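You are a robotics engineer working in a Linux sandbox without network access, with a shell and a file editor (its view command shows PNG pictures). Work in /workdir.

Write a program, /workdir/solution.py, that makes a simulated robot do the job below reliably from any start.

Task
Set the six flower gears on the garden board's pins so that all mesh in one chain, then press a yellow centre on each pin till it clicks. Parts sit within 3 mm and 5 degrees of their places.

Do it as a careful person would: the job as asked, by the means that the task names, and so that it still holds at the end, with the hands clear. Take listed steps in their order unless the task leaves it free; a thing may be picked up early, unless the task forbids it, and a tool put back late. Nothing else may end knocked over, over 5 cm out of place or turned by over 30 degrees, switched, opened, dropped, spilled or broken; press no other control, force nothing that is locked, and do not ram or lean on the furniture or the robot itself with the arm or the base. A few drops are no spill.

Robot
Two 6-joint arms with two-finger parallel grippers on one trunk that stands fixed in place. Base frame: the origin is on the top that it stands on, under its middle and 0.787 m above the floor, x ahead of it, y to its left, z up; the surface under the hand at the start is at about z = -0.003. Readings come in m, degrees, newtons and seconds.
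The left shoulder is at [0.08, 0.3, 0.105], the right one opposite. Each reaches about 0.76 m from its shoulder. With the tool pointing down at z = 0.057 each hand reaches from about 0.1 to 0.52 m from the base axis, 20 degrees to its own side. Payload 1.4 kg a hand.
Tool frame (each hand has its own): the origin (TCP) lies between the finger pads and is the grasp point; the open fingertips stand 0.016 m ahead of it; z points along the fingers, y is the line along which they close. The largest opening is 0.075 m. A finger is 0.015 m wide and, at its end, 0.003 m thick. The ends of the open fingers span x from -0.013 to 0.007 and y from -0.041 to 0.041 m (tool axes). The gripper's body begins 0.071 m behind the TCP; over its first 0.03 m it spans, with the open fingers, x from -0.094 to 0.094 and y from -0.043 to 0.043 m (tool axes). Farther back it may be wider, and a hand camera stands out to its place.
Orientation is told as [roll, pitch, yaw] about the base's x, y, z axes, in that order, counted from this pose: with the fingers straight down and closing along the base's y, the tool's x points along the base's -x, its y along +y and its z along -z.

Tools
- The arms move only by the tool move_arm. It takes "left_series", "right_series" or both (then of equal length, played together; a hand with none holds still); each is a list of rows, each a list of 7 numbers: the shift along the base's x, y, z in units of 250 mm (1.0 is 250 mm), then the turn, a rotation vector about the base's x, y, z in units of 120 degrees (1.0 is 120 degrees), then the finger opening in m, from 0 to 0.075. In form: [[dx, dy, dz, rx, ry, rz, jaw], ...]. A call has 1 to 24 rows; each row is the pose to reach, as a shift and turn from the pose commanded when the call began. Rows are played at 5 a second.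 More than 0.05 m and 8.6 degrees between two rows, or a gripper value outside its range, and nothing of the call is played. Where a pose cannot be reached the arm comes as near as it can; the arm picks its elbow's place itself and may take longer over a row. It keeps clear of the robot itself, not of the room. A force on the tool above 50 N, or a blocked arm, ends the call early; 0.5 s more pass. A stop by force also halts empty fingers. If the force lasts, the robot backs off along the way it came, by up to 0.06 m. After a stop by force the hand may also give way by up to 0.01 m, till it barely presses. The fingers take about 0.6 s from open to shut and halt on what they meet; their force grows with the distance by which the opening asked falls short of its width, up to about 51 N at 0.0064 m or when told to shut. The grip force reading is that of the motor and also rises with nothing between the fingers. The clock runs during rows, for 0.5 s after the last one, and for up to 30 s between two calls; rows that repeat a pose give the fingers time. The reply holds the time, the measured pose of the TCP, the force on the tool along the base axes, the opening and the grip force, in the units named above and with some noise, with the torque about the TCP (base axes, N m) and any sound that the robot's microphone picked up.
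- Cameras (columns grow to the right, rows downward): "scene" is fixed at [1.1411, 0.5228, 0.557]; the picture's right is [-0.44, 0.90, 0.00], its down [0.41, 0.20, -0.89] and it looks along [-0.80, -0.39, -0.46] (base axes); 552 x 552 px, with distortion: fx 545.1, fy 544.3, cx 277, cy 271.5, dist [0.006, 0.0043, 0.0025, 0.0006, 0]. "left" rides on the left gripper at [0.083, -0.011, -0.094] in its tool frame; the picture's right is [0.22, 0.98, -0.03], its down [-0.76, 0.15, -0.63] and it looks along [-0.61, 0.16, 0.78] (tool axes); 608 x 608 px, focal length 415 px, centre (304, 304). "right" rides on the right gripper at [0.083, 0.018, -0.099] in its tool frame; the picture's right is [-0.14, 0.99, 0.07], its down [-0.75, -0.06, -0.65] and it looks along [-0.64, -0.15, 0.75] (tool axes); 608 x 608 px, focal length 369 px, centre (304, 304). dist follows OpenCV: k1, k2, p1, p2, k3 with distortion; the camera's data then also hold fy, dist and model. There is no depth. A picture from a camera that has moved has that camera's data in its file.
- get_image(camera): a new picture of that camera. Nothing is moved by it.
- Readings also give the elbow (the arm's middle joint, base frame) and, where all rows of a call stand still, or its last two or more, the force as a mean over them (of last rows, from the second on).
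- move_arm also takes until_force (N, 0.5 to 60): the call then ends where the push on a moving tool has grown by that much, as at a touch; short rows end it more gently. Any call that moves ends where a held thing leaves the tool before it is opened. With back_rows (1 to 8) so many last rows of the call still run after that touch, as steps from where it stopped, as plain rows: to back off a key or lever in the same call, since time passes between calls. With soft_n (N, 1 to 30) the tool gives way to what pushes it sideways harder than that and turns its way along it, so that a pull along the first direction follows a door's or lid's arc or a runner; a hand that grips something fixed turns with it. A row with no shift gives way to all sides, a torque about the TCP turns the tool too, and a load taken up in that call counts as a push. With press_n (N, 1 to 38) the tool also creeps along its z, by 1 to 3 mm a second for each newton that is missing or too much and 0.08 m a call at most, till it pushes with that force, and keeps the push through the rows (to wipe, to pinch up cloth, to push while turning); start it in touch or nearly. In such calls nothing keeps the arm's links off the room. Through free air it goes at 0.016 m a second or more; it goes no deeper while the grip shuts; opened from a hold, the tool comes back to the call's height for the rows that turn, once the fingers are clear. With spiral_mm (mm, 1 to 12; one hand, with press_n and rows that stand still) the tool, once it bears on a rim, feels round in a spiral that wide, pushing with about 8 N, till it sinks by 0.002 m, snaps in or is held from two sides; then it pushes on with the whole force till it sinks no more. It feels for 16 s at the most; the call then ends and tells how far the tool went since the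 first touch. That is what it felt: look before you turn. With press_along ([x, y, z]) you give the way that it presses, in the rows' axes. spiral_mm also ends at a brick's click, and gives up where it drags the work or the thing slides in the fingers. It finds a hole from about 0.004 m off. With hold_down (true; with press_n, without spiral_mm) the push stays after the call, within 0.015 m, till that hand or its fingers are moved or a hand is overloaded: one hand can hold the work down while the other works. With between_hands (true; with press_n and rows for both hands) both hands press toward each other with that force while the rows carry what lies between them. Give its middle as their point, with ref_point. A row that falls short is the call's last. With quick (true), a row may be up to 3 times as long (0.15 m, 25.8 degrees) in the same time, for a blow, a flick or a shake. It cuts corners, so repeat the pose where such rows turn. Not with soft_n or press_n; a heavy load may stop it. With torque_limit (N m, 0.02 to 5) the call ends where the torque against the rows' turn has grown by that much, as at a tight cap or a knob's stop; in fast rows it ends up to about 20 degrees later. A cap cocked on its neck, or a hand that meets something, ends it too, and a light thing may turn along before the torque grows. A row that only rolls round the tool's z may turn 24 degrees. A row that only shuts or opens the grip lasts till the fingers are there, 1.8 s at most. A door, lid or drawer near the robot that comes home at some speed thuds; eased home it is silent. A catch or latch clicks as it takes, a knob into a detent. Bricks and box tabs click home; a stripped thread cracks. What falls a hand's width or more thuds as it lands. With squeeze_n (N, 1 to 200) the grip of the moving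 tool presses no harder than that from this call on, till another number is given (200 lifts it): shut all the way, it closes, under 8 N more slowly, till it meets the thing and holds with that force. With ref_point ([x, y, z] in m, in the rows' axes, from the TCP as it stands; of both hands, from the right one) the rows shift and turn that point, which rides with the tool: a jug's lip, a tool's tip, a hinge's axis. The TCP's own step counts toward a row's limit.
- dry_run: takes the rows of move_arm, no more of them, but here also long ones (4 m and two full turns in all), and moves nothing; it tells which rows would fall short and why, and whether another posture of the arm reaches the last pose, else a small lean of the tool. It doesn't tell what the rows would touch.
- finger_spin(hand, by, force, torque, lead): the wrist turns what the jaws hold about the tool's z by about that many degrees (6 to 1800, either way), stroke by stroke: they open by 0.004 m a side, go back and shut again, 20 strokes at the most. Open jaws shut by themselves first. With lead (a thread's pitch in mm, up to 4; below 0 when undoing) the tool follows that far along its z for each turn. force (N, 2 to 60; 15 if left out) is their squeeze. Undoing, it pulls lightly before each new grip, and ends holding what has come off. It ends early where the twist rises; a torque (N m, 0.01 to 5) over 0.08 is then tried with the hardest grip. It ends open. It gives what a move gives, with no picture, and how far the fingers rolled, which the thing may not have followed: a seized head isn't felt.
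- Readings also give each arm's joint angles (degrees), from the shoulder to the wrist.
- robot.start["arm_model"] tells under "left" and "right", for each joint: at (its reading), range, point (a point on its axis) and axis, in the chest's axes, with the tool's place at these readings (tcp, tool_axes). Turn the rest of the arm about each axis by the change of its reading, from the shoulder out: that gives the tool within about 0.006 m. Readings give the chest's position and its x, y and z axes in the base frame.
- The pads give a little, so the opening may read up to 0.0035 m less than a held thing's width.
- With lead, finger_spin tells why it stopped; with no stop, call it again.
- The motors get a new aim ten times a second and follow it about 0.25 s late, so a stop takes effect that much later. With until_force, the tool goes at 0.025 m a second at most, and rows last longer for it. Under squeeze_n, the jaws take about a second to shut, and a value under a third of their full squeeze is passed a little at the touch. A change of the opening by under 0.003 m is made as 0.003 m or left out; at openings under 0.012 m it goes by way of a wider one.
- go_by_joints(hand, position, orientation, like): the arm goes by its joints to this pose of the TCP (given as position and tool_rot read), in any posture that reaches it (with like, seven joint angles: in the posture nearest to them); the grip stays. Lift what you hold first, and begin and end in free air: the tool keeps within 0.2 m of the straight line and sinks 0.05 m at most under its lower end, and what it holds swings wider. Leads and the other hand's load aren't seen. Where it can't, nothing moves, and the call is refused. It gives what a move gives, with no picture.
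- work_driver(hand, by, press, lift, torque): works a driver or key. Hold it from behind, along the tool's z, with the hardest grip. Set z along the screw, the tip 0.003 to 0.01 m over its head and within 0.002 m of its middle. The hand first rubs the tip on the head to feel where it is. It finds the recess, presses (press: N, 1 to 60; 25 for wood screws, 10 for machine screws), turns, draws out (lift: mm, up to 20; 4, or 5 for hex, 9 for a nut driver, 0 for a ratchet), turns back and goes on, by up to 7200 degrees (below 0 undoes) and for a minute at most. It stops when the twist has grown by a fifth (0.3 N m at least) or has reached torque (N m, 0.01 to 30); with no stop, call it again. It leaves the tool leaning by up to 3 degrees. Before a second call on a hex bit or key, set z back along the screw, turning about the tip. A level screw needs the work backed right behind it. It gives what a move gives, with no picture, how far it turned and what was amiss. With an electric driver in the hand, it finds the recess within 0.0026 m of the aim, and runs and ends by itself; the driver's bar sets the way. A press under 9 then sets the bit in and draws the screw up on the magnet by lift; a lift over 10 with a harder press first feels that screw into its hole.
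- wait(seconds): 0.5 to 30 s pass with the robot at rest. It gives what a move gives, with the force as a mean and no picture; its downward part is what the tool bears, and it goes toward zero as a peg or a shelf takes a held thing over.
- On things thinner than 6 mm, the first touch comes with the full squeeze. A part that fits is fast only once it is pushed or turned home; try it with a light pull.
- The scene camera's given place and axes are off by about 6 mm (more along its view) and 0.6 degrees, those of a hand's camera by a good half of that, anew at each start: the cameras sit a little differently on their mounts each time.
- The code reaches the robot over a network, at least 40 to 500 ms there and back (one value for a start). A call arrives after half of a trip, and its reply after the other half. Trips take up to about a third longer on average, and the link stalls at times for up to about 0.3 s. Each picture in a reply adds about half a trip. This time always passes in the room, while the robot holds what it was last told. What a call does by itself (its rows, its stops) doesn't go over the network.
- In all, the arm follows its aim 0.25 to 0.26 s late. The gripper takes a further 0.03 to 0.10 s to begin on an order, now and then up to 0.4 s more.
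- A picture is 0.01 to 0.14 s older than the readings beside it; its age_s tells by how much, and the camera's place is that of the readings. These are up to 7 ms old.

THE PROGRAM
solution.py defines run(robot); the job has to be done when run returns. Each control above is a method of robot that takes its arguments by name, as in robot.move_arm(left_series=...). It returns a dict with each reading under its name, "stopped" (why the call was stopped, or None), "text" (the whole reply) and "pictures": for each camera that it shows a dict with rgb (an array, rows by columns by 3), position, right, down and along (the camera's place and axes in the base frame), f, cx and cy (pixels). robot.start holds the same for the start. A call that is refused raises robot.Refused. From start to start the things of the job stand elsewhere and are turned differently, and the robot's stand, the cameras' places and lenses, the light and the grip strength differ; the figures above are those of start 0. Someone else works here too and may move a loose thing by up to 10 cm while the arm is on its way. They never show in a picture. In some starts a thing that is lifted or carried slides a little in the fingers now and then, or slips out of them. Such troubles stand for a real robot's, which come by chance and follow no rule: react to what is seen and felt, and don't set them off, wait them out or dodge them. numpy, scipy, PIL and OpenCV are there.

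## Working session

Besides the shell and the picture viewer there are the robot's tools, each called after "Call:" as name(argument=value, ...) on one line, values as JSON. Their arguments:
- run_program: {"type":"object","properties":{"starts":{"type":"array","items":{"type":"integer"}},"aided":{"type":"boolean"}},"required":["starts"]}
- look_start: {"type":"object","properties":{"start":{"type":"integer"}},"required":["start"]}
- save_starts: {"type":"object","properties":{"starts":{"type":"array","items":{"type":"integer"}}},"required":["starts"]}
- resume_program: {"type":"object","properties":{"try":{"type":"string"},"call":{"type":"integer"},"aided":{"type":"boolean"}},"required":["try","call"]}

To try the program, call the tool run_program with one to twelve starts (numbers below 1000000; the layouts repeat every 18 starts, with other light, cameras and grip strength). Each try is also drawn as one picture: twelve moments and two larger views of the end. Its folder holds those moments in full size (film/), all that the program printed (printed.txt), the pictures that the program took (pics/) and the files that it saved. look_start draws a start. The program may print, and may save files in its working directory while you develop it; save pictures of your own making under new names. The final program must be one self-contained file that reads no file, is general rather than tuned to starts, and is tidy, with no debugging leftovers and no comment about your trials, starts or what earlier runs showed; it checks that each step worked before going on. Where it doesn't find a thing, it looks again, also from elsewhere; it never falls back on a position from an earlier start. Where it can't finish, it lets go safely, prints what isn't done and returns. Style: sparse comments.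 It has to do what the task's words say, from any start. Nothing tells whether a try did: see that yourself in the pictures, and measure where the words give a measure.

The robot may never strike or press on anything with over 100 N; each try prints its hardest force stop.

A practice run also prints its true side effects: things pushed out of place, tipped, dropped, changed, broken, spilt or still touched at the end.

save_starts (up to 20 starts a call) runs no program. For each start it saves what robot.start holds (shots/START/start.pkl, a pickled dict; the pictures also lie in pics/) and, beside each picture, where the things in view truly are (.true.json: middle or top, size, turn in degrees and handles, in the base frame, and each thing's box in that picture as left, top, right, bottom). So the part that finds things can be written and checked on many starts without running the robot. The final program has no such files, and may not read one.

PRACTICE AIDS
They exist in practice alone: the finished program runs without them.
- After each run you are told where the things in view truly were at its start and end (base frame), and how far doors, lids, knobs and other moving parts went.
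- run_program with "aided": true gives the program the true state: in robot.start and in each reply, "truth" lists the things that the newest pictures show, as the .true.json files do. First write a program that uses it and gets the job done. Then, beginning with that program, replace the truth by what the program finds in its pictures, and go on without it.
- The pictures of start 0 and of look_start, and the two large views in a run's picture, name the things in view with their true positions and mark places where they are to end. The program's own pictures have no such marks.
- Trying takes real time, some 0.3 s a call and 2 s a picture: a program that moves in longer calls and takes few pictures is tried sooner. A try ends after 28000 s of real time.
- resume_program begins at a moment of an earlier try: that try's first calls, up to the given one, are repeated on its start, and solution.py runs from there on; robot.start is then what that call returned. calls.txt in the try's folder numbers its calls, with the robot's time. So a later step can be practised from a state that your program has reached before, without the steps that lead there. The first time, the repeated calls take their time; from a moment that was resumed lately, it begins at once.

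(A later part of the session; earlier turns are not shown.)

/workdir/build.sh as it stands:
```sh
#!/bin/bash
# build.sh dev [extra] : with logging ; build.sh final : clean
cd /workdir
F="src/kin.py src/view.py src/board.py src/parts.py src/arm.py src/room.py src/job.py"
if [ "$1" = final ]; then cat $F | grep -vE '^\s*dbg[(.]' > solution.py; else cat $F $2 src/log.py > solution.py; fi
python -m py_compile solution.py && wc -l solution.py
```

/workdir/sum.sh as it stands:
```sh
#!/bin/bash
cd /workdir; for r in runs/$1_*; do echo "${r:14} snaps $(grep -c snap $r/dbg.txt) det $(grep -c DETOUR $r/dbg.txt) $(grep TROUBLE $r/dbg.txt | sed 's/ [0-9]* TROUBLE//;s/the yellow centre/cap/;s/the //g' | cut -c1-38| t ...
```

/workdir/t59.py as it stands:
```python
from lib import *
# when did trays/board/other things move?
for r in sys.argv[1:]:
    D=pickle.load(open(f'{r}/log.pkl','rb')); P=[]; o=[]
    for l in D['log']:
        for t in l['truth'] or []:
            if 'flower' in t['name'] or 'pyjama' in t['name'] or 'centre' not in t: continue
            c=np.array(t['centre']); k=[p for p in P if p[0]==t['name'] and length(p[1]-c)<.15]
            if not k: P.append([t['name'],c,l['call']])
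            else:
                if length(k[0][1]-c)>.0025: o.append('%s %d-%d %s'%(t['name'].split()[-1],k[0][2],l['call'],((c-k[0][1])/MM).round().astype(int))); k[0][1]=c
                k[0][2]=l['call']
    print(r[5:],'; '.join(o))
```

```bash
cd /workdir && ./build.sh final && md5sum solution.py && cp solution.py final_v1.py
```

```text
2070 solution.py
e53738db514b4e236890075d6a581fd4  solution.py
```

Call:
run_program(starts=[151,152,153,154,155,156,157,158,159,160,161,162])

```text
start 151: the program ran to its end; ended at 524 s after 331 calls; force stops 0; side effects: none; picture: runs/031_start151/film.png
truly, at the start (base frame, m): garden board middle [0.386, 0.062, 0.026], turned 7.0 degrees; red flower gear middle [0.303, 0.47, 0.019], turned -71.0 degrees; blue flower gear middle [0.381, -0.143, 0.013], turned 81.0 degrees; orange flower gear middle [0.416, -0.217, 0.013], turned 10.0 degrees; white flower gear middle [0.315, 0.344, 0.013], turned 12.0 degrees; pink flower gear middle [0.185, 0.432, 0.013], turned -68.0 degrees; purple flower gear middle [0.301, -0.292, 0.013], turned -62.0 degrees; flower centre middle [0.168, 0.37, 0.011], turned -179.0 degrees; flower centre middle [0.265, 0.325, 0.011], turned 119.0 degrees; flower centre middle [0.192, 0.34, 0.011], turned 11.0 degrees; flower centre middle [0.338, -0.208, 0.011], turned -28.0 degrees; flower centre middle [0.325, -0.143, 0.011], turned 149.0 degrees; flower centre middle [0.266, -0.199, 0.011], turned -46.0 degrees; activity tray middle [0.345, -0.233, 0.004], turned -81.0 degrees; seeds tin middle [0.559, 0.398, 0.055], turned 20.0 degrees; activity tray middle [0.254, 0.412, 0.004], turned -82.0 degrees
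truly, at the end (base frame, m): garden board middle [0.386, 0.062, 0.026], turned 7.0 degrees; red flower gear middle [0.291, 0.079, 0.038], turned 159.0 degrees; blue flower gear middle [0.343, 0.045, 0.032], turned 108.0 degrees; orange flower gear middle [0.377, 0.084, 0.032], turned 15.0 degrees; white flower gear middle [0.414, 0.055, 0.032], turned 40.0 degrees; pink flower gear middle [0.447, 0.084, 0.032], turned -154.0 degrees; purple flower gear middle [0.486, 0.041, 0.032], turned -30.0 degrees; flower centre middle [0.377, 0.084, 0.05], turned 52.0 degrees; flower centre middle [0.414, 0.055, 0.05], turned 79.0 degrees; flower centre middle [0.447, 0.085, 0.05], turned -85.0 degrees; flower centre middle [0.342, 0.045, 0.05], turned 9.0 degrees; flower centre middle [0.486, 0.041, 0.05], turned 170.0 degrees; flower centre middle [0.291, 0.079, 0.05], turned -70.0 degrees; activity tray middle [0.254, 0.412, 0.004], turned -82.0 degrees; activity tray middle [0.345, -0.233, 0.004], turned -81.0 degrees; seeds tin middle [0.559, 0.398, 0.055], turned 20.0 degrees

start 152: the program ran to its end; ended at 677 s after 416 calls; force stops 0; side effects: none; picture: runs/031_start152/film.png
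truly, at the start (base frame, m): garden board middle [0.457, 0.129, 0.025], turned 173.0 degrees; red flower gear middle [0.594, 0.526, 0.019], turned -140.0 degrees; blue flower gear middle [0.471, -0.135, 0.012], turned 23.0 degrees; orange flower gear middle [0.428, -0.244, 0.012], turned -25.0 degrees; white flower gear middle [0.576, 0.432, 0.012], turned 131.0 degrees; pink flower gear middle [0.45, 0.533, 0.012], turned -178.0 degrees; purple flower gear middle [0.307, -0.22, 0.012], turned 86.0 degrees; flower centre middle [0.494, 0.387, 0.011], turned 28.0 degrees; flower centre middle [0.531, 0.362, 0.011], turned -38.0 degrees; flower centre middle [0.474, 0.433, 0.011], turned 155.0 degrees; flower centre middle [0.414, -0.127, 0.011], turned -43.0 degrees; flower centre middle [0.406, -0.072, 0.011], turned 38.0 degrees; flower centre middle [0.317, -0.16, 0.011], turned -140.0 degrees; activity tray middle [0.37, -0.175, 0.004], turned -99.0 degrees; activity tray middle [0.511, 0.458, 0.004], turned -99.0 degrees; shampoo bottle middle [0.224, 0.122, 0.083], turned -28.0 degrees
truly, at the end (base frame, m): garden board middle [0.457, 0.129, 0.025], turned 173.0 degrees; red flower gear middle [0.548, 0.089, 0.037], turned 175.0 degrees; blue flower gear middle [0.505, 0.135, 0.031], turned 85.0 degrees; orange flower gear middle [0.461, 0.104, 0.031], turned 39.0 degrees; white flower gear middle [0.432, 0.142, 0.031], turned 105.0 degrees; pink flower gear middle [0.39, 0.121, 0.031], turned 119.0 degrees; purple flower gear middle [0.362, 0.174, 0.031], turned 130.0 degrees; flower centre middle [0.505, 0.135, 0.05], turned -12.0 degrees; flower centre middle [0.362, 0.174, 0.05], turned -75.0 degrees; flower centre middle [0.431, 0.142, 0.05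], turned 117.0 degrees; flower centre middle [0.461, 0.104, 0.05], turned -19.0 degrees; flower centre middle [0.548, 0.089, 0.05], turned 121.0 degrees; flower centre middle [0.391, 0.12, 0.05], turned -115.0 degrees; purple pyjama top middle [0.436, -0.559, 0.0], its own corners (two of the hem, then the upper outer ends) [[0.216, -0.331, -0.001], [0.147, -0.69, 0.0], [0.509, -0.853, 0.0], [0.613, -0.314, 0.0]], the middle of its top edge [0.656, -0.602, -0.001], 100% lying open; paint bottle middle [0.274, 0.682, 0.073], turned -171.0 degrees; activity tray middle [0.511, 0.459, 0.004], turned -99.0 degrees
Setback: the left hand was stopped: stopped in row 1 (left hand): the held thing left the tool; the commanded pose is now the measured one.
The yellow centre has slipped out of the fingers.
Setback: the yellow centre missed its pin.
Setback: the yellow centre missed its pin.
Setback: the yellow centre needs another grip.

start 153: the program ran to its end; ended at 680 s after 346 calls; force stops 0; side effects: none; picture: runs/031_start153/film.png
truly, at the start (base frame, m): garden board middle [0.432, 0.104, 0.027], turned -11.0 degrees; red flower gear middle [0.445, 0.47, 0.02], turned 163.0 degrees; blue flower gear middle [0.311, 0.542, 0.013], turned -59.0 degrees; orange flower gear middle [0.386, -0.223, 0.013], turned -27.0 degrees; white flower gear middle [0.416, 0.363, 0.013], turned -122.0 degrees; pink flower gear middle [0.412, -0.108, 0.013], turned -125.0 degrees; purple flower gear middle [0.293, -0.188, 0.013], turned 150.0 degrees; flower centre middle [0.348, 0.428, 0.011], turned -37.0 degrees; flower centre middle [0.273, 0.409, 0.011], turned 53.0 degrees; flower centre middle [0.269, 0.473, 0.011], turned 30.0 degrees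; flower centre middle [0.304, -0.127, 0.011], turned -168.0 degrees; flower centre middle [0.345, -0.149, 0.011], turned 140.0 degrees; flower centre middle [0.334, -0.086, 0.011], turned -123.0 degrees; activity tray middle [0.336, -0.158, 0.004], turned -101.0 degrees; activity tray middle [0.366, 0.461, 0.004], turned -104.0 degrees; purple pyjama top middle [0.456, -0.54, 0.0], its own corners (two of the hem, then the upper outer ends) [[0.202, -0.35, -0.001], [0.191, -0.714, 0.0], [0.574, -0.818, 0.0], [0.591, -0.269, 0.0]], the middle of its top edge [0.68, -0.547, -0.001], 100% lying open
truly, at the end (base frame, m): garden board middle [0.432, 0.104, 0.027], turned -11.0 degrees; red flower gear middle [0.342, 0.152, 0.04], turned 114.0 degrees; blue flower gear middle [0.383, 0.101, 0.033], turned -83.0 degrees; orange flower gear middle [0.43, 0.13, 0.033], turned 20.0 degrees; white flower gear middle [0.458, 0.088, 0.033], turned -149.0 degrees; pink flower gear middle [0.5, 0.107, 0.033], turned -112.0 degrees; purple flower gear middle [0.526, 0.05, 0.033], turned -172.0 degrees; flower centre middle [0.383, 0.102, 0.053], turned -94.0 degrees; flower centre middle [0.342, 0.153, 0.053], turned -4.0 degrees; flower centre middle [0.501, 0.107, 0.053], turned 19.0 degrees; flower centre middle [0.458, 0.088, 0.053], turned -134.0 degrees; flower centre middle [0.526, 0.05, 0.053], turned 172.0 degrees; flower centre middle [0.43, 0.13, 0.053], turned -93.0 degrees; activity tray middle [0.366, 0.461, 0.004], turned -104.0 degrees; seeds tin middle [0.15, 0.57, 0.054], turned 67.0 degrees; purple pyjama top middle [0.456, -0.54, 0.0], its own corners (two of the hem, then the upper outer ends) [[0.202, -0.35, -0.001], [0.191, -0.714, 0.0], [0.574, -0.818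, 0.0], [0.591, -0.269, 0.0]], the middle of its top edge [0.68, -0.547, -0.001], 100% lying open
Setback: the white gear isn't where it was.

start 154: the program ran to its end; ended at 647 s after 330 calls; force stops 0; side effects: none; picture: runs/031_start154/film.png
truly, at the start (base frame, m): garden board middle [0.449, 0.168, 0.023], turned -171.0 degrees; red flower gear middle [0.269, -0.2, 0.016], turned -58.0 degrees; blue flower gear middle [0.381, -0.091, 0.01], turned -3.0 degrees; orange flower gear middle [0.381, -0.206, 0.01], turned 17.0 degrees; white flower gear middle [0.479, 0.328, 0.014], turned 110.0 degrees; pink flower gear middle [0.358, 0.526, 0.01], turned 130.0 degrees; purple flower gear middle [0.482, 0.476, 0.01], turned 85.0 degrees; flower centre middle [0.351, 0.429, 0.008], turned 97.0 degrees; flower centre middle [0.422, 0.389, 0.008], turned -27.0 degrees; flower centre middle [0.299, 0.385, 0.008], turned 116.0 degrees; flower centre middle [0.344, -0.136, 0.008], turned 157.0 degrees; flower centre middle [0.258, -0.127, 0.008], turned 150.0 degrees; flower centre middle [0.253, -0.048, 0.008], turned 160.0 degrees; activity tray middle [0.423, 0.448, 0.0], turned -103.0 degrees; activity tray middle [0.318, -0.164, 0.0], turned -98.0 degrees; purple pyjama top middle [0.381, -0.576, -0.003], its own corners (two of the hem, then the upper outer ends) [[0.156, -0.352, -0.004], [0.094, -0.711, -0.003], [0.46, -0.868, -0.003], [0.553, -0.327, -0.003]], the middle of its top edge [0.602, -0.614, -0.004], 100% lying open
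truly, at the end (base frame, m): garden board middle [0.449, 0.168, 0.023], turned -171.0 degrees; red flower gear middle [0.548, 0.155, 0.036], turned 12.0 degrees; blue flower gear middle [0.494, 0.187, 0.029], turned 31.0 degrees; orange flower gear middle [0.461, 0.145, 0.029], turned 82.0 degrees; white flower gear middle [0.421, 0.174, 0.029], turned 77.0 degrees; pink flower gear middle [0.387, 0.141, 0.029], turned 108.0 degrees; purple flower gear middle [0.345, 0.185, 0.029], turned 10.0 degrees; flower centre middle [0.345, 0.185, 0.049], turned 46.0 degrees; flower centre middle [0.461, 0.145, 0.049], turned -66.0 degrees; flower centre middle [0.388, 0.141, 0.049], turned 96.0 degrees; flower centre middle [0.494, 0.187, 0.049], turned -163.0 degrees; flower centre middle [0.421, 0.174, 0.049], turned -169.0 degrees; flower centre middle [0.549, 0.155, 0.049], turned -119.0 degrees; activity tray middle [0.423, 0.448, 0.0], turned -103.0 degrees; purple pyjama top middle [0.381, -0.576, -0.003], its own corners (two of the hem, then the upper outer ends) [[0.156, -0.352, -0.004], [0.094, -0.711, -0.003], [0.46, -0.868, -0.003], [0.553, -0.327, -0.003]], the middle of its top edge [0.602, -0.614, -0.004], 100% lying open; activity tray middle [0.318, -0.164, 0.0], turned -98.0 degrees

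start 155: the program ran to its end; ended at 582 s after 343 calls; force stops 0; side effects: none; picture: runs/031_start155/film.png
truly, at the start (base frame, m): garden board middle [0.44, -0.002, 0.024], turned -150.0 degrees; red flower gear middle [0.397, 0.347, 0.018], turned -179.0 degrees; blue flower gear middle [0.501, -0.197, 0.019], turned -76.0 degrees; orange flower gear middle [0.473, -0.37, 0.012], turned -10.0 degrees; white flower gear middle [0.393, 0.235, 0.012], turned -21.0 degrees; pink flower gear middle [0.243, 0.371, 0.012], turned 159.0 degrees; purple flower gear middle [0.355, -0.378, 0.012], turned 101.0 degrees; flower centre middle [0.261, 0.255, 0.01], turned 9.0 degrees; flower centre middle [0.471, 0.161, 0.004], turned -78.0 degrees; flower centre middle [0.32, 0.454, 0.004], turned -93.0 degrees; flower centre middle [0.409, -0.265, 0.01], turned 2.0 degrees; flower centre middle [0.396, -0.221, 0.01], turned 101.0 degrees; flower centre middle [0.339, -0.218, 0.01], turned -15.0 degrees; activity tray middle [0.403, -0.32, 0.003], turned -84.0 degrees; activity tray middle [0.334, 0.302, 0.003], turned -84.0 degrees; seeds tin middle [0.593, 0.252, 0.054], turned 116.0 degrees
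truly, at the end (base frame, m): garden board middle [0.44, -0.002, 0.024], turned -150.0 degrees; red flower gear middle [0.542, 0.022, 0.036], turned 125.0 degrees; blue flower gear middle [0.476, 0.033, 0.03], turned -64.0 degrees; orange flower gear middle [0.459, -0.02, 0.03], turned -10.0 degrees; white flower gear middle [0.41, -0.007, 0.03], turned -90.0 degrees; pink flower gear middle [0.389, -0.05, 0.03], turned 63.0 degrees; purple flower gear middle [0.332, -0.023, 0.03], turned 163.0 degrees; flower centre middle [0.542, 0.022, 0.049], turned -38.0 degrees; flower centre middle [0.477, 0.033, 0.049], turned -93.0 degrees; flower centre middle [0.41, -0.007, 0.049], turned -169.0 degrees; flower centre middle [0.459, -0.02, 0.049], turned 31.0 degrees; flower centre middle [0.332, -0.024, 0.049], turned 57.0 degrees; flower centre middle [0.39, -0.051, 0.049], turned -75.0 degrees; activity tray middle [0.334, 0.302, 0.003], turned -84.0 degrees; activity tray middle [0.403, -0.32, 0.003], turned -84.0 degrees; seeds tin middle [0.593, 0.252, 0.054], turned 116.0 degrees

start 156: the program ran to its end; ended at 522 s after 329 calls; force stops 0; side effects: none; picture: runs/031_start156/film.png
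truly, at the start (base frame, m): garden board middle [0.265, 0.125, 0.02], turned -85.0 degrees; red flower gear middle [0.312, 0.499, 0.013], turned -100.0 degrees; blue flower gear middle [0.334, -0.15, 0.007], turned 165.0 degrees; orange flower gear middle [0.36, -0.26, 0.007], turned -8.0 degrees; white flower gear middle [0.337, 0.349, 0.011], turned 72.0 degrees; pink flower gear middle [0.182, 0.496, 0.007], turned 52.0 degrees; purple flower gear middle [0.247, -0.27, 0.007], turned 103.0 degrees; flower centre middle [0.381, 0.598, 0.0], turned -144.0 degrees; flower centre middle [0.225, 0.448, 0.005], turned -19.0 degrees; flower centre middle [0.252, 0.347, 0.005], turned -91.0 degrees; flower centre middle [0.263, -0.162, 0.005], turned -102.0 degrees; flower centre middle [0.387, -0.04, 0.0], turned 26.0 degrees; flower centre middle [0.242, -0.062, 0.0], turned 2.0 degrees; activity tray middle [0.292, -0.214, -0.002], turned -82.0 degrees; activity tray middle [0.255, 0.44, -0.002], turned -85.0 degrees; purple pyjama top middle [0.439, -0.56, -0.006], its own corners (two of the hem, then the upper outer ends) [[0.167, -0.396, -0.007], [0.192, -0.76, -0.005], [0.584, -0.825, -0.006], [0.547, -0.278, -0.006]], the middle of its top edge [0.662, -0.545, -0.007], 100% lying open
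truly, at the end (base frame, m): garden board middle [0.265, 0.125, 0.02], turned -85.0 degrees; red flower gear middle [0.287, 0.223, 0.032], turned -163.0 degrees; blue flower gear middle [0.251, 0.171, 0.026], turned -155.0 degrees; orange flower gear middle [0.289, 0.134, 0.026], turned 34.0 degrees; white flower gear middle [0.258, 0.097, 0.026], turned 5.0 degrees; pink flower gear middle [0.288, 0.062, 0.026], turned 8.0 degrees; purple flower gear middle [0.24, 0.023, 0.026], turned 167.0 degrees; flower centre middle [0.258, 0.097, 0.045], turned 100.0 degrees; flower centre middle [0.25, 0.171, 0.045], turned -90.0 degrees; flower centre middle [0.289, 0.134, 0.045], turned 138.0 degrees; flower centre middle [0.24, 0.023, 0.045], turned -82.0 degrees; flower centre middle [0.287, 0.062, 0.045], turned 45.0 degrees; flower centre middle [0.287, 0.223, 0.045], turned 53.0 degrees; activity tray middle [0.255, 0.44, -0.002], turned -85.0 degrees; purple pyjama top middle [0.439, -0.56, -0.006], its own corners (two of the hem, then the upper outer ends) [[0.167, -0.396, -0.007], [0.192, -0.76, -0.005], [0.584, -0.825, -0.006], [0.547, -0.278, -0.006]], the middle of its top edge [0.662, -0.545, -0.007], 100% lying open; shampoo bottle middle [0.524, 0.58, 0.077], turned 160.0 degrees

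start 157: the program ran to its end; ended at 572 s after 348 calls; force stops 0; side effects: none; picture: runs/031_start157/film.png
truly, at the start (base frame, m): garden board middle [0.358, 0.031, 0.024], turned -162.0 degrees; red flower gear middle [0.356, 0.361, 0.017], turned -89.0 degrees; blue flower gear middle [0.425, -0.165, 0.01], turned -50.0 degrees; orange flower gear middle [0.397, -0.302, 0.01], turned -16.0 degrees; white flower gear middle [0.325, 0.279, 0.01], turned -92.0 degrees; pink flower gear middle [0.264, 0.409, 0.01], turned -117.0 degrees; purple flower gear middle [0.279, -0.296, 0.01], turned 95.0 degrees; flower centre middle [0.315, 0.53, 0.004], turned 34.0 degrees; flower centre middle [0.398, 0.282, 0.008], turned -93.0 degrees; flower centre middle [0.249, 0.317, 0.008], turned -27.0 degrees; flower centre middle [0.276, -0.203, 0.008], turned 97.0 degrees; flower centre middle [0.321, -0.17, 0.008], turned -34.0 degrees; flower centre middle [0.273, -0.148, 0.008], turned 105.0 degrees; activity tray middle [0.333, -0.245, 0.001], turned -90.0 degrees; activity tray middle [0.318, 0.36, 0.001], turned -86.0 degrees; purple pyjama top middle [0.463, -0.606, -0.003], its own corners (two of the hem, then the upper outer ends) [[0.204, -0.423, -0.003], [0.203, -0.788, -0.002], [0.59, -0.88, -0.002], [0.591, -0.331, -0.002]], the middle of its top edge [0.687, -0.606, -0.003], 100% lying open
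truly, at the end (base frame, m): garden board middle [0.358, 0.031, 0.024], turned -162.0 degrees; red flower gear middle [0.462, 0.034, 0.037], turned -43.0 degrees; blue flower gear middle [0.4, 0.058, 0.031], turned -40.0 degrees; orange flower gear middle [0.373, 0.009, 0.031], turned 9.0 degrees; white flower gear middle [0.328, 0.032, 0.031], turned 168.0 degrees; pink flower gear middle [0.298, -0.006, 0.031], turned 150.0 degrees; purple flower gear middle [0.247, 0.031, 0.031], turned 151.0 degrees; flower centre middle [0.462, 0.034, 0.051], turned -40.0 degrees; flower centre middle [0.4, 0.058, 0.051], turned -119.0 degrees; flower centre middle [0.327, 0.032, 0.051], turned -83.0 degrees; flower centre middle [0.373, 0.009, 0.051], turned 116.0 degrees; flower centre middle [0.298, -0.007, 0.051], turned 14.0 degrees; flower centre middle [0.247, 0.031, 0.051], turned 78.0 degrees; activity tray middle [0.318, 0.359, 0.001], turned -86.0 degrees; activity tray middle [0.333, -0.245, 0.001], turned -90.0 degrees; purple pyjama top middle [0.463, -0.606, -0.003], its own corners (two of the hem, then the upper outer ends) [[0.204, -0.423, -0.003], [0.203, -0.788, -0.002], [0.59, -0.88, -0.002], [0.591, -0.331, -0.002]], the middle of its top edge [0.687, -0.606, -0.003], 100% lying open
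Setback: the yellow centre isn't where it was.

start 158: the program ran to its end; ended at 810 s after 462 calls; force stops 0; side effects: none; picture: runs/031_start158/film.png
truly, at the start (base frame, m): garden board middle [0.479, 0.185, 0.028], turned 161.0 degrees; red flower gear middle [0.557, 0.56, 0.021], turned 172.0 degrees; blue flower gear middle [0.427, 0.587, 0.014], turned -107.0 degrees; orange flower gear middle [0.356, -0.212, 0.014], turned -42.0 degrees; white flower gear middle [0.526, 0.442, 0.014], turned 8.0 degrees; pink flower gear middle [0.405, -0.107, 0.014], turned -38.0 degrees; purple flower gear middle [0.253, -0.156, 0.014], turned 69.0 degrees; flower centre middle [0.583, 0.647, 0.007], turned -117.0 degrees; flower centre middle [0.504, 0.601, 0.012], turned 39.0 degrees; flower centre middle [0.491, 0.475, 0.012], turned -38.0 degrees; flower centre middle [0.371, 0.031, 0.007], turned 114.0 degrees; flower centre middle [0.305, -0.047, 0.012], turned 67.0 degrees; flower centre middle [0.318, 0.044, 0.007], turned 94.0 degrees; activity tray middle [0.323, -0.133, 0.004], turned -116.0 degrees; purple pyjama top middle [0.369, -0.499, 0.001], its own corners (two of the hem, then the upper outer ends) [[0.164, -0.257, 0.0], [0.072, -0.61, 0.002], [0.422, -0.797, 0.001], [0.562, -0.266, 0.001]], the middle of its top edge [0.586, -0.556, 0.0], 100% lying open; activity tray middle [0.502, 0.513, 0.004], turned -109.0 degrees
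truly, at the end (base frame, m): garden board middle [0.479, 0.185, 0.028], turned 161.0 degrees; red flower gear middle [0.558, 0.127, 0.042], turned 127.0 degrees; blue flower gear middle [0.526, 0.181, 0.035], turned -159.0 degrees; orange flower gear middle [0.478, 0.16, 0.035], turned 9.0 degrees; white flower gear middle [0.457, 0.203, 0.035], turned -16.0 degrees; pink flower gear middle [0.414, 0.191, 0.035], turned -11.0 degrees; purple flower gear middle [0.398, 0.248, 0.035], turned 133.0 degrees; flower centre middle [0.582, 0.253, 0.008], turned 76.0 degrees; flower centre middle [0.457, 0.203, 0.055], turned -9.0 degrees; flower centre middle [0.413, 0.191, 0.055], turned -73.0 degrees; flower centre middle [0.526, 0.181, 0.055], turned 141.0 degrees; flower centre middle [0.397, 0.249, 0.055], turned 109.0 degrees; flower centre middle [0.478, 0.16, 0.055], turned 117.0 degrees; purple pyjama top middle [0.369, -0.499, 0.001], its own corners (two of the hem, then the upper outer ends) [[0.164, -0.257, 0.0], [0.072, -0.61, 0.002], [0.422, -0.797, 0.001], [0.562, -0.266, 0.001]], the middle of its top edge [0.586, -0.556, 0.0], 100% lying open; activity tray middle [0.502, 0.513, 0.004], turned -109.0 degrees; activity tray middle [0.323, -0.133, 0.004], turned -116.0 degrees
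Setback: no hand can bring the yellow centre to its pin.
Setback: the yellow centre wasn't gripped.
Setback: the yellow centre isn't where it was.
Setback: the left hand was stopped: stopped in row 22 (left hand): the held thing left the tool; the commanded pose is now the measured one.
The yellow centre has slipped out of the fingers.
Setback: the yellow centre isn't where it was.
Setback: no hand can bring the yellow centre to its pin.
Setback: no hand can bring the yellow centre to its pin.
Setback: no hand can bring the yellow centre to its pin.
Setback: no hand can bring the yellow centre to its pin.
Setback: no hand can bring the yellow centre to its pin.
Setback: no hand can bring the yellow centre to its pin.
Setback: no hand can bring the yellow centre to its pin.
Not done: 1 of the centres are not on their pins.

start 159: the program ran to its end; ended at 907 s after 516 calls; force stops 0; side effects: none; picture: runs/031_start159/film.png
truly, at the start (base frame, m): garden board middle [0.482, 0.242, 0.023], turned -8.0 degrees; red flower gear middle [0.537, 0.66, 0.015], turned 26.0 degrees; blue flower gear middle [0.425, -0.009, 0.009], turned 42.0 degrees; orange flower gear middle [0.432, -0.115, 0.009], turned 153.0 degrees; white flower gear middle [0.548, 0.522, 0.009], turned -124.0 degrees; pink flower gear middle [0.427, 0.667, 0.009], turned -179.0 degrees; purple flower gear middle [0.333, -0.096, 0.009], turned -63.0 degrees; flower centre middle [0.46, 0.56, 0.006], turned 59.0 degrees; flower centre middle [0.481, 0.587, 0.006], turned -114.0 degrees; flower centre middle [0.531, 0.421, 0.002], turned 165.0 degrees; flower centre middle [0.281, -0.005, 0.006], turned -139.0 degrees; flower centre middle [0.506, 0.07, 0.002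], turned -81.0 degrees; flower centre middle [0.298, 0.043, 0.006], turned -126.0 degrees; purple pyjama top middle [0.443, -0.461, -0.005], its own corners (two of the hem, then the upper outer ends) [[0.215, -0.241, -0.006], [0.158, -0.601, -0.004], [0.525, -0.752, -0.005], [0.611, -0.21, -0.005]], the middle of its top edge [0.664, -0.497, -0.006], 100% lying open; activity tray middle [0.373, -0.067, -0.001], turned -99.0 degrees; activity tray middle [0.488, 0.593, -0.001], turned -97.0 degrees
truly, at the end (base frame, m): garden board middle [0.482, 0.241, 0.023], turned -8.0 degrees; red flower gear middle [0.394, 0.283, 0.037], turned -17.0 degrees; blue flower gear middle [0.435, 0.237, 0.03], turned 100.0 degrees; orange flower gear middle [0.479, 0.266, 0.03], turned 174.0 degrees; white flower gear middle [0.507, 0.228, 0.03], turned -142.0 degrees; pink flower gear middle [0.547, 0.249, 0.03], turned 121.0 degrees; purple flower gear middle [0.574, 0.195, 0.03], turned -42.0 degrees; flower centre middle [0.547, 0.248, 0.051], turned 4.0 degrees; flower centre middle [0.479, 0.266, 0.051], turned -131.0 degrees; flower centre middle [0.394, 0.283, 0.051], turned 147.0 degrees; flower centre middle [0.574, 0.195, 0.051], turned -95.0 degrees; flower centre middle [0.435, 0.237, 0.051], turned -59.0 degrees; flower centre middle [0.507, 0.228, 0.051], turned -80.0 degrees; purple pyjama top middle [0.443, -0.461, -0.005], its own corners (two of the hem, then the upper outer ends) [[0.215, -0.241, -0.006], [0.158, -0.601, -0.004], [0.525, -0.752, -0.005], [0.611, -0.21, -0.005]], the middle of its top edge [0.664, -0.497, -0.006], 100% lying open; activity tray middle [0.487, 0.593, -0.001], turned -97.0 degrees
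Setback: the orange gear isn't where it was.
Setback: the red gear doesn't lie still.
Setback: the yellow centre didn't click.
Setback: the yellow centre didn't click.
Setback: the yellow centre needs another grip.
Setback: the yellow centre didn't click.

start 160: the program ran to its end; ended at 626 s after 356 calls; force stops 0; side effects: none; picture: runs/031_start160/film.png
truly, at the start (base frame, m): garden board middle [0.397, 0.096, 0.027], turned -7.0 degrees; red flower gear middle [0.32, 0.405, 0.02], turned 111.0 degrees; blue flower gear middle [0.2, 0.393, 0.014], turned 79.0 degrees; orange flower gear middle [0.466, -0.316, 0.014], turned 136.0 degrees; white flower gear middle [0.365, 0.544, 0.008], turned 131.0 degrees; pink flower gear middle [0.429, -0.205, 0.014], turned 175.0 degrees; purple flower gear middle [0.367, -0.339, 0.014], turned 33.0 degrees; flower centre middle [0.335, 0.31, 0.012], turned 154.0 degrees; flower centre middle [0.289, 0.238, 0.006], turned -55.0 degrees; flower centre middle [0.269, 0.334, 0.012], turned 97.0 degrees; flower centre middle [0.308, -0.157, 0.006], turned -116.0 degrees; flower centre middle [0.539, -0.277, 0.006], turned -147.0 degrees; flower centre middle [0.372, -0.192, 0.012], turned 5.0 degrees; activity tray middle [0.396, -0.285, 0.004], turned -79.0 degrees; seeds tin middle [0.512, 0.398, 0.055], turned -50.0 degrees; activity tray middle [0.269, 0.366, 0.004], turned -76.0 degrees
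truly, at the end (base frame, m): garden board middle [0.397, 0.096, 0.027], turned -7.0 degrees; red flower gear middle [0.296, 0.141, 0.04], turned 106.0 degrees; blue flower gear middle [0.344, 0.09, 0.034], turned 14.0 degrees; orange flower gear middle [0.392, 0.123, 0.034], turned -143.0 degrees; white flower gear middle [0.425, 0.081, 0.034], turned 105.0 degrees; pink flower gear middle [0.469, 0.104, 0.034], turned -159.0 degrees; purple flower gear middle [0.502, 0.045, 0.034], turned 78.0 degrees; flower centre middle [0.392, 0.123, 0.054], turned 117.0 degrees; flower centre middle [0.296, 0.141, 0.054], turned -18.0 degrees; flower centre middle [0.47, 0.105, 0.054], turned 60.0 degrees; flower centre middle [0.425, 0.081, 0.054], turned -81.0 degrees; flower centre middle [0.343, 0.09, 0.054], turned -95.0 degrees; flower centre middle [0.502, 0.045, 0.054], turned -63.0 degrees; activity tray middle [0.269, 0.366, 0.004], turned -76.0 degrees; seeds tin middle [0.512, 0.398, 0.055], turned -50.0 degrees; activity tray middle [0.396, -0.285, 0.004], turned -79.0 degrees

start 161: the program ran to its end; ended at 673 s after 342 calls; force stops 0; side effects: none; picture: runs/031_start161/film.png
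truly, at the start (base frame, m): garden board middle [0.377, 0.067, 0.021], turned 16.0 degrees; red flower gear middle [0.315, 0.42, 0.014], turned 145.0 degrees; blue flower gear middle [0.376, -0.146, 0.011], turned 115.0 degrees; orange flower gear middle [0.389, -0.297, 0.007], turned -10.0 degrees; white flower gear middle [0.36, 0.312, 0.007], turned -54.0 degrees; pink flower gear middle [0.209, 0.471, 0.011], turned -146.0 degrees; purple flower gear middle [0.274, -0.304, 0.007], turned 101.0 degrees; flower centre middle [0.244, 0.343, 0.005], turned -15.0 degrees; flower centre middle [0.211, 0.311, 0.005], turned -176.0 degrees; flower centre middle [0.293, 0.326, 0.005], turned -133.0 degrees; flower centre middle [0.26, -0.207, 0.005], turned -70.0 degrees; flower centre middle [0.287, -0.168, 0.005], turned -3.0 degrees; flower centre middle [0.242, -0.172, 0.005], turned -142.0 degrees; activity tray middle [0.321, -0.248, -0.002], turned -84.0 degrees; activity tray middle [0.269, 0.383, -0.002], turned -83.0 degrees; purple pyjama top middle [0.485, -0.589, -0.006], its own corners (two of the hem, then the upper outer ends) [[0.206, -0.436, -0.006], [0.246, -0.799, -0.005], [0.641, -0.848, -0.005], [0.581, -0.303, -0.005]], the middle of its top edge [0.707, -0.565, -0.006], 100% lying open
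truly, at the end (base frame, m): garden board middle [0.377, 0.067, 0.021], turned 16.0 degrees; red flower gear middle [0.272, 0.069, 0.034], turned 98.0 degrees; blue flower gear middle [0.333, 0.042, 0.028], turned 158.0 degrees; orange flower gear middle [0.363, 0.089, 0.028], turned 20.0 degrees; white flower gear middle [0.408, 0.064, 0.028], turned -80.0 degrees; pink flower gear middle [0.439, 0.102, 0.028], turned 145.0 degrees; purple flower gear middle [0.489, 0.062, 0.028], turned 163.0 degrees; flower centre middle [0.439, 0.102, 0.048], turned -76.0 degrees; flower centre middle [0.363, 0.089, 0.048], turned 94.0 degrees; flower centre middle [0.489, 0.061, 0.048], turned -161.0 degrees; flower centre middle [0.272, 0.069, 0.048], turned -9.0 degrees; flower centre middle [0.408, 0.064, 0.048], turned 12.0 degrees; flower centre middle [0.333, 0.041, 0.048], turned -126.0 degrees; activity tray middle [0.269, 0.383, -0.002], turned -83.0 degrees; activity tray middle [0.321, -0.248, -0.002], turned -84.0 degrees; purple pyjama top middle [0.485, -0.589, -0.006], its own corners (two of the hem, then the upper outer ends) [[0.206, -0.436, -0.006], [0.246, -0.799, -0.005], [0.641, -0.848, -0.005], [0.581, -0.303, -0.005]], the middle of its top edge [0.707, -0.565, -0.006], 100% lying open
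Setback: the red gear isn't where it was.

start 162: the program ran to its end; ended at 666 s after 339 calls; force stops 0; side effects: none; picture: runs/031_start162/film.png
truly, at the start (base frame, m): garden board middle [0.441, 0.056, 0.025], turned -7.0 degrees; red flower gear middle [0.512, 0.434, 0.018], turned -70.0 degrees; blue flower gear middle [0.408, -0.178, 0.015], turned 124.0 degrees; orange flower gear middle [0.366, -0.317, 0.012], turned -30.0 degrees; white flower gear middle [0.534, 0.325, 0.012], turned 171.0 degrees; pink flower gear middle [0.426, 0.392, 0.012], turned -128.0 degrees; purple flower gear middle [0.26, -0.286, 0.012], turned 81.0 degrees; flower centre middle [0.474, 0.529, 0.005], turned -89.0 degrees; flower centre middle [0.552, 0.186, 0.005], turned 139.0 degrees; flower centre middle [0.489, 0.334, 0.01], turned 9.0 degrees; flower centre middle [0.328, -0.185, 0.01], turned -51.0 degrees; flower centre middle [0.283, -0.151, 0.01], turned 174.0 degrees; flower centre middle [0.255, -0.207, 0.01], turned -47.0 degrees; activity tray middle [0.32, -0.252, 0.002], turned -104.0 degrees; activity tray middle [0.486, 0.375, 0.002], turned -86.0 degrees; sequins tin middle [0.262, 0.574, 0.054], turned -4.0 degrees
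truly, at the end (base frame, m): garden board middle [0.441, 0.056, 0.025], turned -7.0 degrees; red flower gear middle [0.353, 0.095, 0.038], turned -41.0 degrees; blue flower gear middle [0.395, 0.051, 0.032], turned 143.0 degrees; orange flower gear middle [0.436, 0.08, 0.032], turned -10.0 degrees; white flower gear middle [0.465, 0.044, 0.032], turned 178.0 degrees; pink flower gear middle [0.504, 0.065, 0.032], turned -178.0 degrees; purple flower gear middle [0.532, 0.014, 0.032], turned 146.0 degrees; flower centre middle [0.353, 0.095, 0.051], turned -156.0 degrees; flower centre middle [0.436, 0.08, 0.051], turned 118.0 degrees; flower centre middle [0.504, 0.065, 0.051], turned -24.0 degrees; flower centre middle [0.532, 0.014, 0.051], turned -43.0 degrees; flower centre middle [0.465, 0.044, 0.051], turned -117.0 degrees; flower centre middle [0.395, 0.051, 0.051], turned -24.0 degrees; sequins tin middle [0.262, 0.574, 0.054], turned -4.0 degrees; activity tray middle [0.32, -0.252, 0.002], turned -104.0 degrees; activity tray middle [0.486, 0.375, 0.002], turned -86.0 degrees
```

View /workdir/runs/031_start158/film.png

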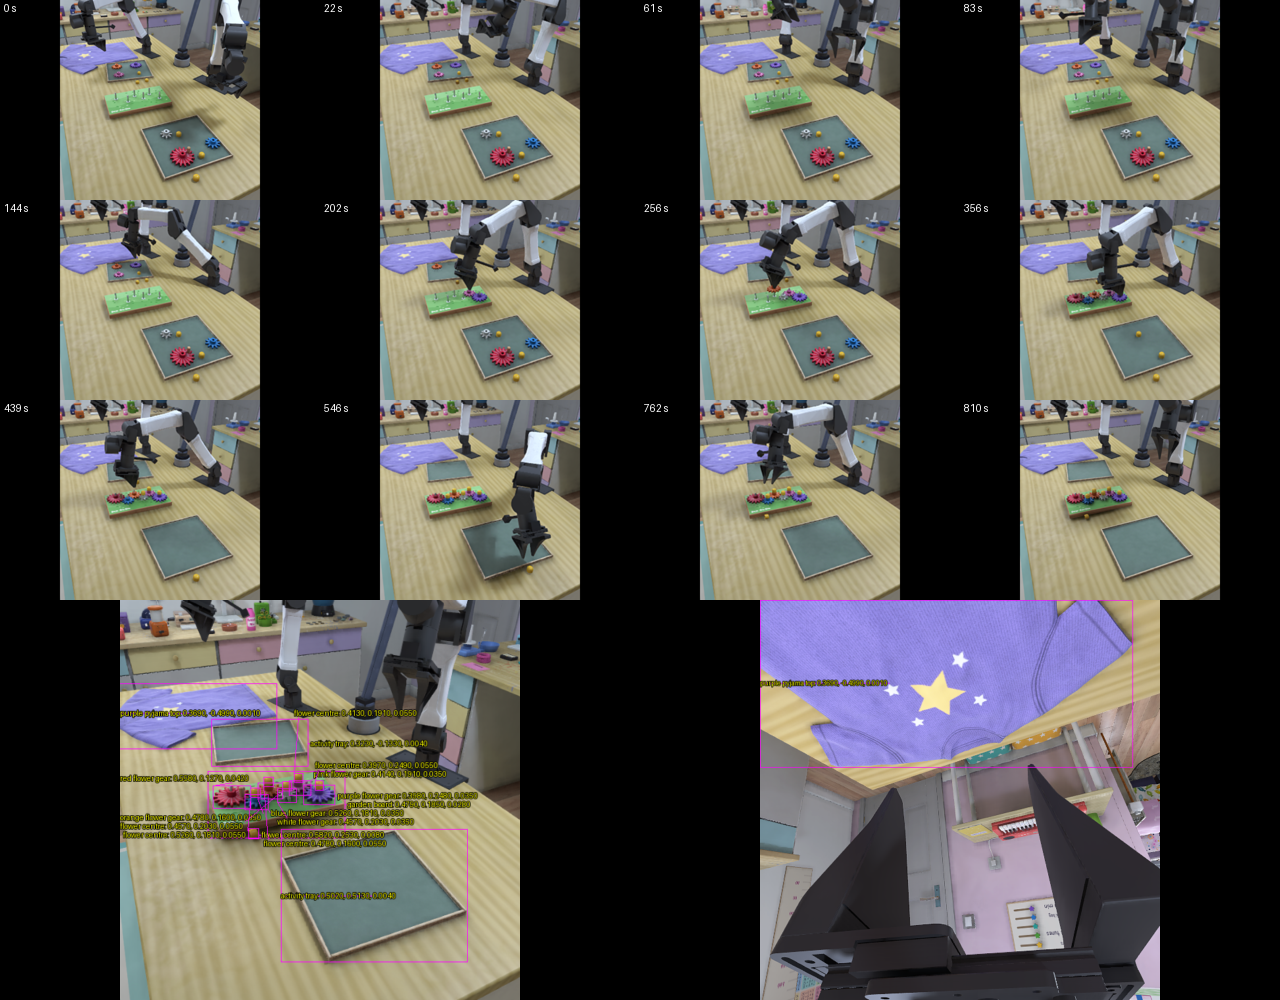

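```bash
cd /workdir; ls runs/031_start158/pics | tail -8; ls runs/031_start158/pics | wc -l; ls runs/031_start159/pics | wc -l; cat runs/031_start158/printed.txt | head -3; tail -3 runs/031_start158/calls.txt
```

```text
500_left.json
500_left.png
503_left.json
503_left.png
506_left.json
506_left.png
509_left.json
509_left.png
348
310
Setback: no hand can bring the yellow centre to its pin.
Setback: the yellow centre wasn't gripped.
Setback: the yellow centre isn't where it was.
460 802.4 s move_arm
461 802.4 s get_image
462 810.0 s move_arm
```

```bash
cd /workdir && ./build.sh dev
```

```text
2146 solution.py
```

Call:
run_program(starts=[158,159,152], aided=true)

```text
start 158: the program ran to its end; ended at 719 s after 438 calls; force stops 0; side effects: none; picture: runs/032_start158/film.png
truly, at the start (base frame, m): garden board middle [0.479, 0.185, 0.028], turned 161.0 degrees; red flower gear middle [0.557, 0.56, 0.021], turned 172.0 degrees; blue flower gear middle [0.427, 0.587, 0.014], turned -107.0 degrees; orange flower gear middle [0.356, -0.212, 0.014], turned -42.0 degrees; white flower gear middle [0.526, 0.442, 0.014], turned 8.0 degrees; pink flower gear middle [0.405, -0.107, 0.014], turned -38.0 degrees; purple flower gear middle [0.253, -0.156, 0.014], turned 69.0 degrees; flower centre middle [0.583, 0.647, 0.007], turned -117.0 degrees; flower centre middle [0.504, 0.601, 0.012], turned 39.0 degrees; flower centre middle [0.491, 0.475, 0.012], turned -38.0 degrees; flower centre middle [0.371, 0.031, 0.007], turned 114.0 degrees; flower centre middle [0.305, -0.047, 0.012], turned 67.0 degrees; flower centre middle [0.318, 0.044, 0.007], turned 94.0 degrees; activity tray middle [0.323, -0.133, 0.004], turned -116.0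 degrees; purple pyjama top middle [0.369, -0.499, 0.001], its own corners (two of the hem, then the upper outer ends) [[0.164, -0.257, 0.0], [0.072, -0.61, 0.002], [0.422, -0.797, 0.001], [0.562, -0.266, 0.001]], the middle of its top edge [0.586, -0.556, 0.0], 100% lying open; activity tray middle [0.502, 0.513, 0.004], turned -109.0 degrees
truly, at the end (base frame, m): garden board middle [0.479, 0.185, 0.028], turned 161.0 degrees; red flower gear middle [0.558, 0.127, 0.042], turned 148.0 degrees; blue flower gear middle [0.526, 0.18, 0.035], turned -158.0 degrees; orange flower gear middle [0.478, 0.16, 0.035], turned 8.0 degrees; white flower gear middle [0.457, 0.203, 0.035], turned -16.0 degrees; pink flower gear middle [0.414, 0.191, 0.035], turned -11.0 degrees; purple flower gear middle [0.398, 0.249, 0.035], turned 133.0 degrees; flower centre middle [0.558, 0.127, 0.055], turned 176.0 degrees; flower centre middle [0.457, 0.203, 0.055], turned -10.0 degrees; flower centre middle [0.413, 0.191, 0.055], turned -72.0 degrees; flower centre middle [0.478, 0.16, 0.055], turned 140.0 degrees; flower centre middle [0.397, 0.249, 0.055], turned 109.0 degrees; flower centre middle [0.526, 0.181, 0.055], turned 116.0 degrees; purple pyjama top middle [0.369, -0.499, 0.001], its own corners (two of the hem, then the upper outer ends) [[0.164, -0.257, 0.0], [0.072, -0.61, 0.002], [0.422, -0.797, 0.001], [0.562, -0.266, 0.001]], the middle of its top edge [0.586, -0.556, 0.0], 100% lying open; activity tray middle [0.502, 0.513, 0.004], turned -109.0 degrees; activity tray middle [0.323, -0.133, 0.004], turned -116.0 degrees

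start 159: the program ran to its end; ended at 831 s after 477 calls; force stops 0; side effects: none; picture: runs/032_start159/film.png
truly, at the start (base frame, m): garden board middle [0.482, 0.242, 0.023], turned -8.0 degrees; red flower gear middle [0.537, 0.66, 0.015], turned 26.0 degrees; blue flower gear middle [0.425, -0.009, 0.009], turned 42.0 degrees; orange flower gear middle [0.432, -0.115, 0.009], turned 153.0 degrees; white flower gear middle [0.548, 0.522, 0.009], turned -124.0 degrees; pink flower gear middle [0.427, 0.667, 0.009], turned -179.0 degrees; purple flower gear middle [0.333, -0.096, 0.009], turned -63.0 degrees; flower centre middle [0.46, 0.56, 0.006], turned 59.0 degrees; flower centre middle [0.481, 0.587, 0.006], turned -114.0 degrees; flower centre middle [0.531, 0.421, 0.002], turned 165.0 degrees; flower centre middle [0.281, -0.005, 0.006], turned -139.0 degrees; flower centre middle [0.506, 0.07, 0.002], turned -81.0 degrees; flower centre middle [0.298, 0.043, 0.006], turned -126.0 degrees; purple pyjama top middle [0.443, -0.461, -0.005], its own corners (two of the hem, then the upper outer ends) [[0.215, -0.241, -0.006], [0.158, -0.601, -0.004], [0.525, -0.752, -0.005], [0.611, -0.21, -0.005]], the middle of its top edge [0.664, -0.497, -0.006], 100% lying open; activity tray middle [0.373, -0.067, -0.001], turned -99.0 degrees; activity tray middle [0.488, 0.593, -0.001], turned -97.0 degrees
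truly, at the end (base frame, m): garden board middle [0.482, 0.241, 0.023], turned -8.0 degrees; red flower gear middle [0.394, 0.283, 0.037], turned -17.0 degrees; blue flower gear middle [0.435, 0.236, 0.03], turned 100.0 degrees; orange flower gear middle [0.478, 0.266, 0.03], turned -155.0 degrees; white flower gear middle [0.507, 0.228, 0.03], turned -147.0 degrees; pink flower gear middle [0.547, 0.249, 0.03], turned 88.0 degrees; purple flower gear middle [0.574, 0.195, 0.03], turned -40.0 degrees; flower centre middle [0.547, 0.248, 0.051], turned 4.0 degrees; flower centre middle [0.507, 0.228, 0.051], turned -143.0 degrees; flower centre middle [0.478, 0.266, 0.051], turned 141.0 degrees; flower centre middle [0.574, 0.195, 0.051], turned -94.0 degrees; flower centre middle [0.435, 0.236, 0.051], turned -3.0 degrees; flower centre middle [0.394, 0.282, 0.051], turned -77.0 degrees; purple pyjama top middle [0.443, -0.461, -0.005], its own corners (two of the hem, then the upper outer ends) [[0.215, -0.241, -0.006], [0.158, -0.601, -0.004], [0.525, -0.752, -0.005], [0.611, -0.21, -0.005]], the middle of its top edge [0.664, -0.497, -0.006], 100% lying open; activity tray middle [0.488, 0.593, -0.001], turned -97.0 degrees

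start 152: the program ran to its end; ended at 585 s after 365 calls; force stops 0; side effects: none; picture: runs/032_start152/film.png
truly, at the start (base frame, m): garden board middle [0.457, 0.129, 0.025], turned 173.0 degrees; red flower gear middle [0.594, 0.526, 0.019], turned -140.0 degrees; blue flower gear middle [0.471, -0.135, 0.012], turned 23.0 degrees; orange flower gear middle [0.428, -0.244, 0.012], turned -25.0 degrees; white flower gear middle [0.576, 0.432, 0.012], turned 131.0 degrees; pink flower gear middle [0.45, 0.533, 0.012], turned -178.0 degrees; purple flower gear middle [0.307, -0.22, 0.012], turned 86.0 degrees; flower centre middle [0.494, 0.387, 0.011], turned 28.0 degrees; flower centre middle [0.531, 0.362, 0.011], turned -38.0 degrees; flower centre middle [0.474, 0.433, 0.011], turned 155.0 degrees; flower centre middle [0.414, -0.127, 0.011], turned -43.0 degrees; flower centre middle [0.406, -0.072, 0.011], turned 38.0 degrees; flower centre middle [0.317, -0.16, 0.011], turned -140.0 degrees; activity tray middle [0.37, -0.175, 0.004], turned -99.0 degrees; activity tray middle [0.511, 0.458, 0.004], turned -99.0 degrees; shampoo bottle middle [0.224, 0.122, 0.083], turned -28.0 degrees
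truly, at the end (base frame, m): garden board middle [0.457, 0.129, 0.025], turned 173.0 degrees; red flower gear middle [0.548, 0.089, 0.037], turned 174.0 degrees; blue flower gear middle [0.505, 0.134, 0.031], turned 86.0 degrees; orange flower gear middle [0.461, 0.104, 0.031], turned 38.0 degrees; white flower gear middle [0.431, 0.142, 0.031], turned 106.0 degrees; pink flower gear middle [0.39, 0.121, 0.031], turned 119.0 degrees; purple flower gear middle [0.362, 0.174, 0.031], turned 130.0 degrees; flower centre middle [0.362, 0.174, 0.05], turned -10.0 degrees; flower centre middle [0.431, 0.142, 0.05], turned -75.0 degrees; flower centre middle [0.505, 0.135, 0.05], turned 118.0 degrees; flower centre middle [0.391, 0.12, 0.05], turned -22.0 degrees; flower centre middle [0.548, 0.089, 0.05], turned 121.0 degrees; flower centre middle [0.461, 0.104, 0.05], turned -99.0 degrees; purple pyjama top middle [0.436, -0.559, 0.0], its own corners (two of the hem, then the upper outer ends) [[0.216, -0.331, -0.001], [0.147, -0.69, 0.0], [0.509, -0.853, 0.0], [0.613, -0.314, 0.0]], the middle of its top edge [0.656, -0.602, -0.001], 100% lying open; paint bottle middle [0.274, 0.682, 0.073], turned -171.0 degrees; activity tray middle [0.511, 0.458, 0.004], turned -99.0 degrees
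```

```bash
cd /workdir && cp final_v1.py solution.py && ./sum.sh 032
```

```text
152 snaps 6 det 0 
158 snaps 6 det 0 334 cap missed its pin;346 board isn't where it was;354 cap needs another grip;360 no hand can bring cap to its pin;387 cap missed its pin;397 cap missed its pin;404 cap needs another grip;
159 snaps 6 det 3 327 cap didn't click;355 cap didn't click;361 cap needs another grip;
```

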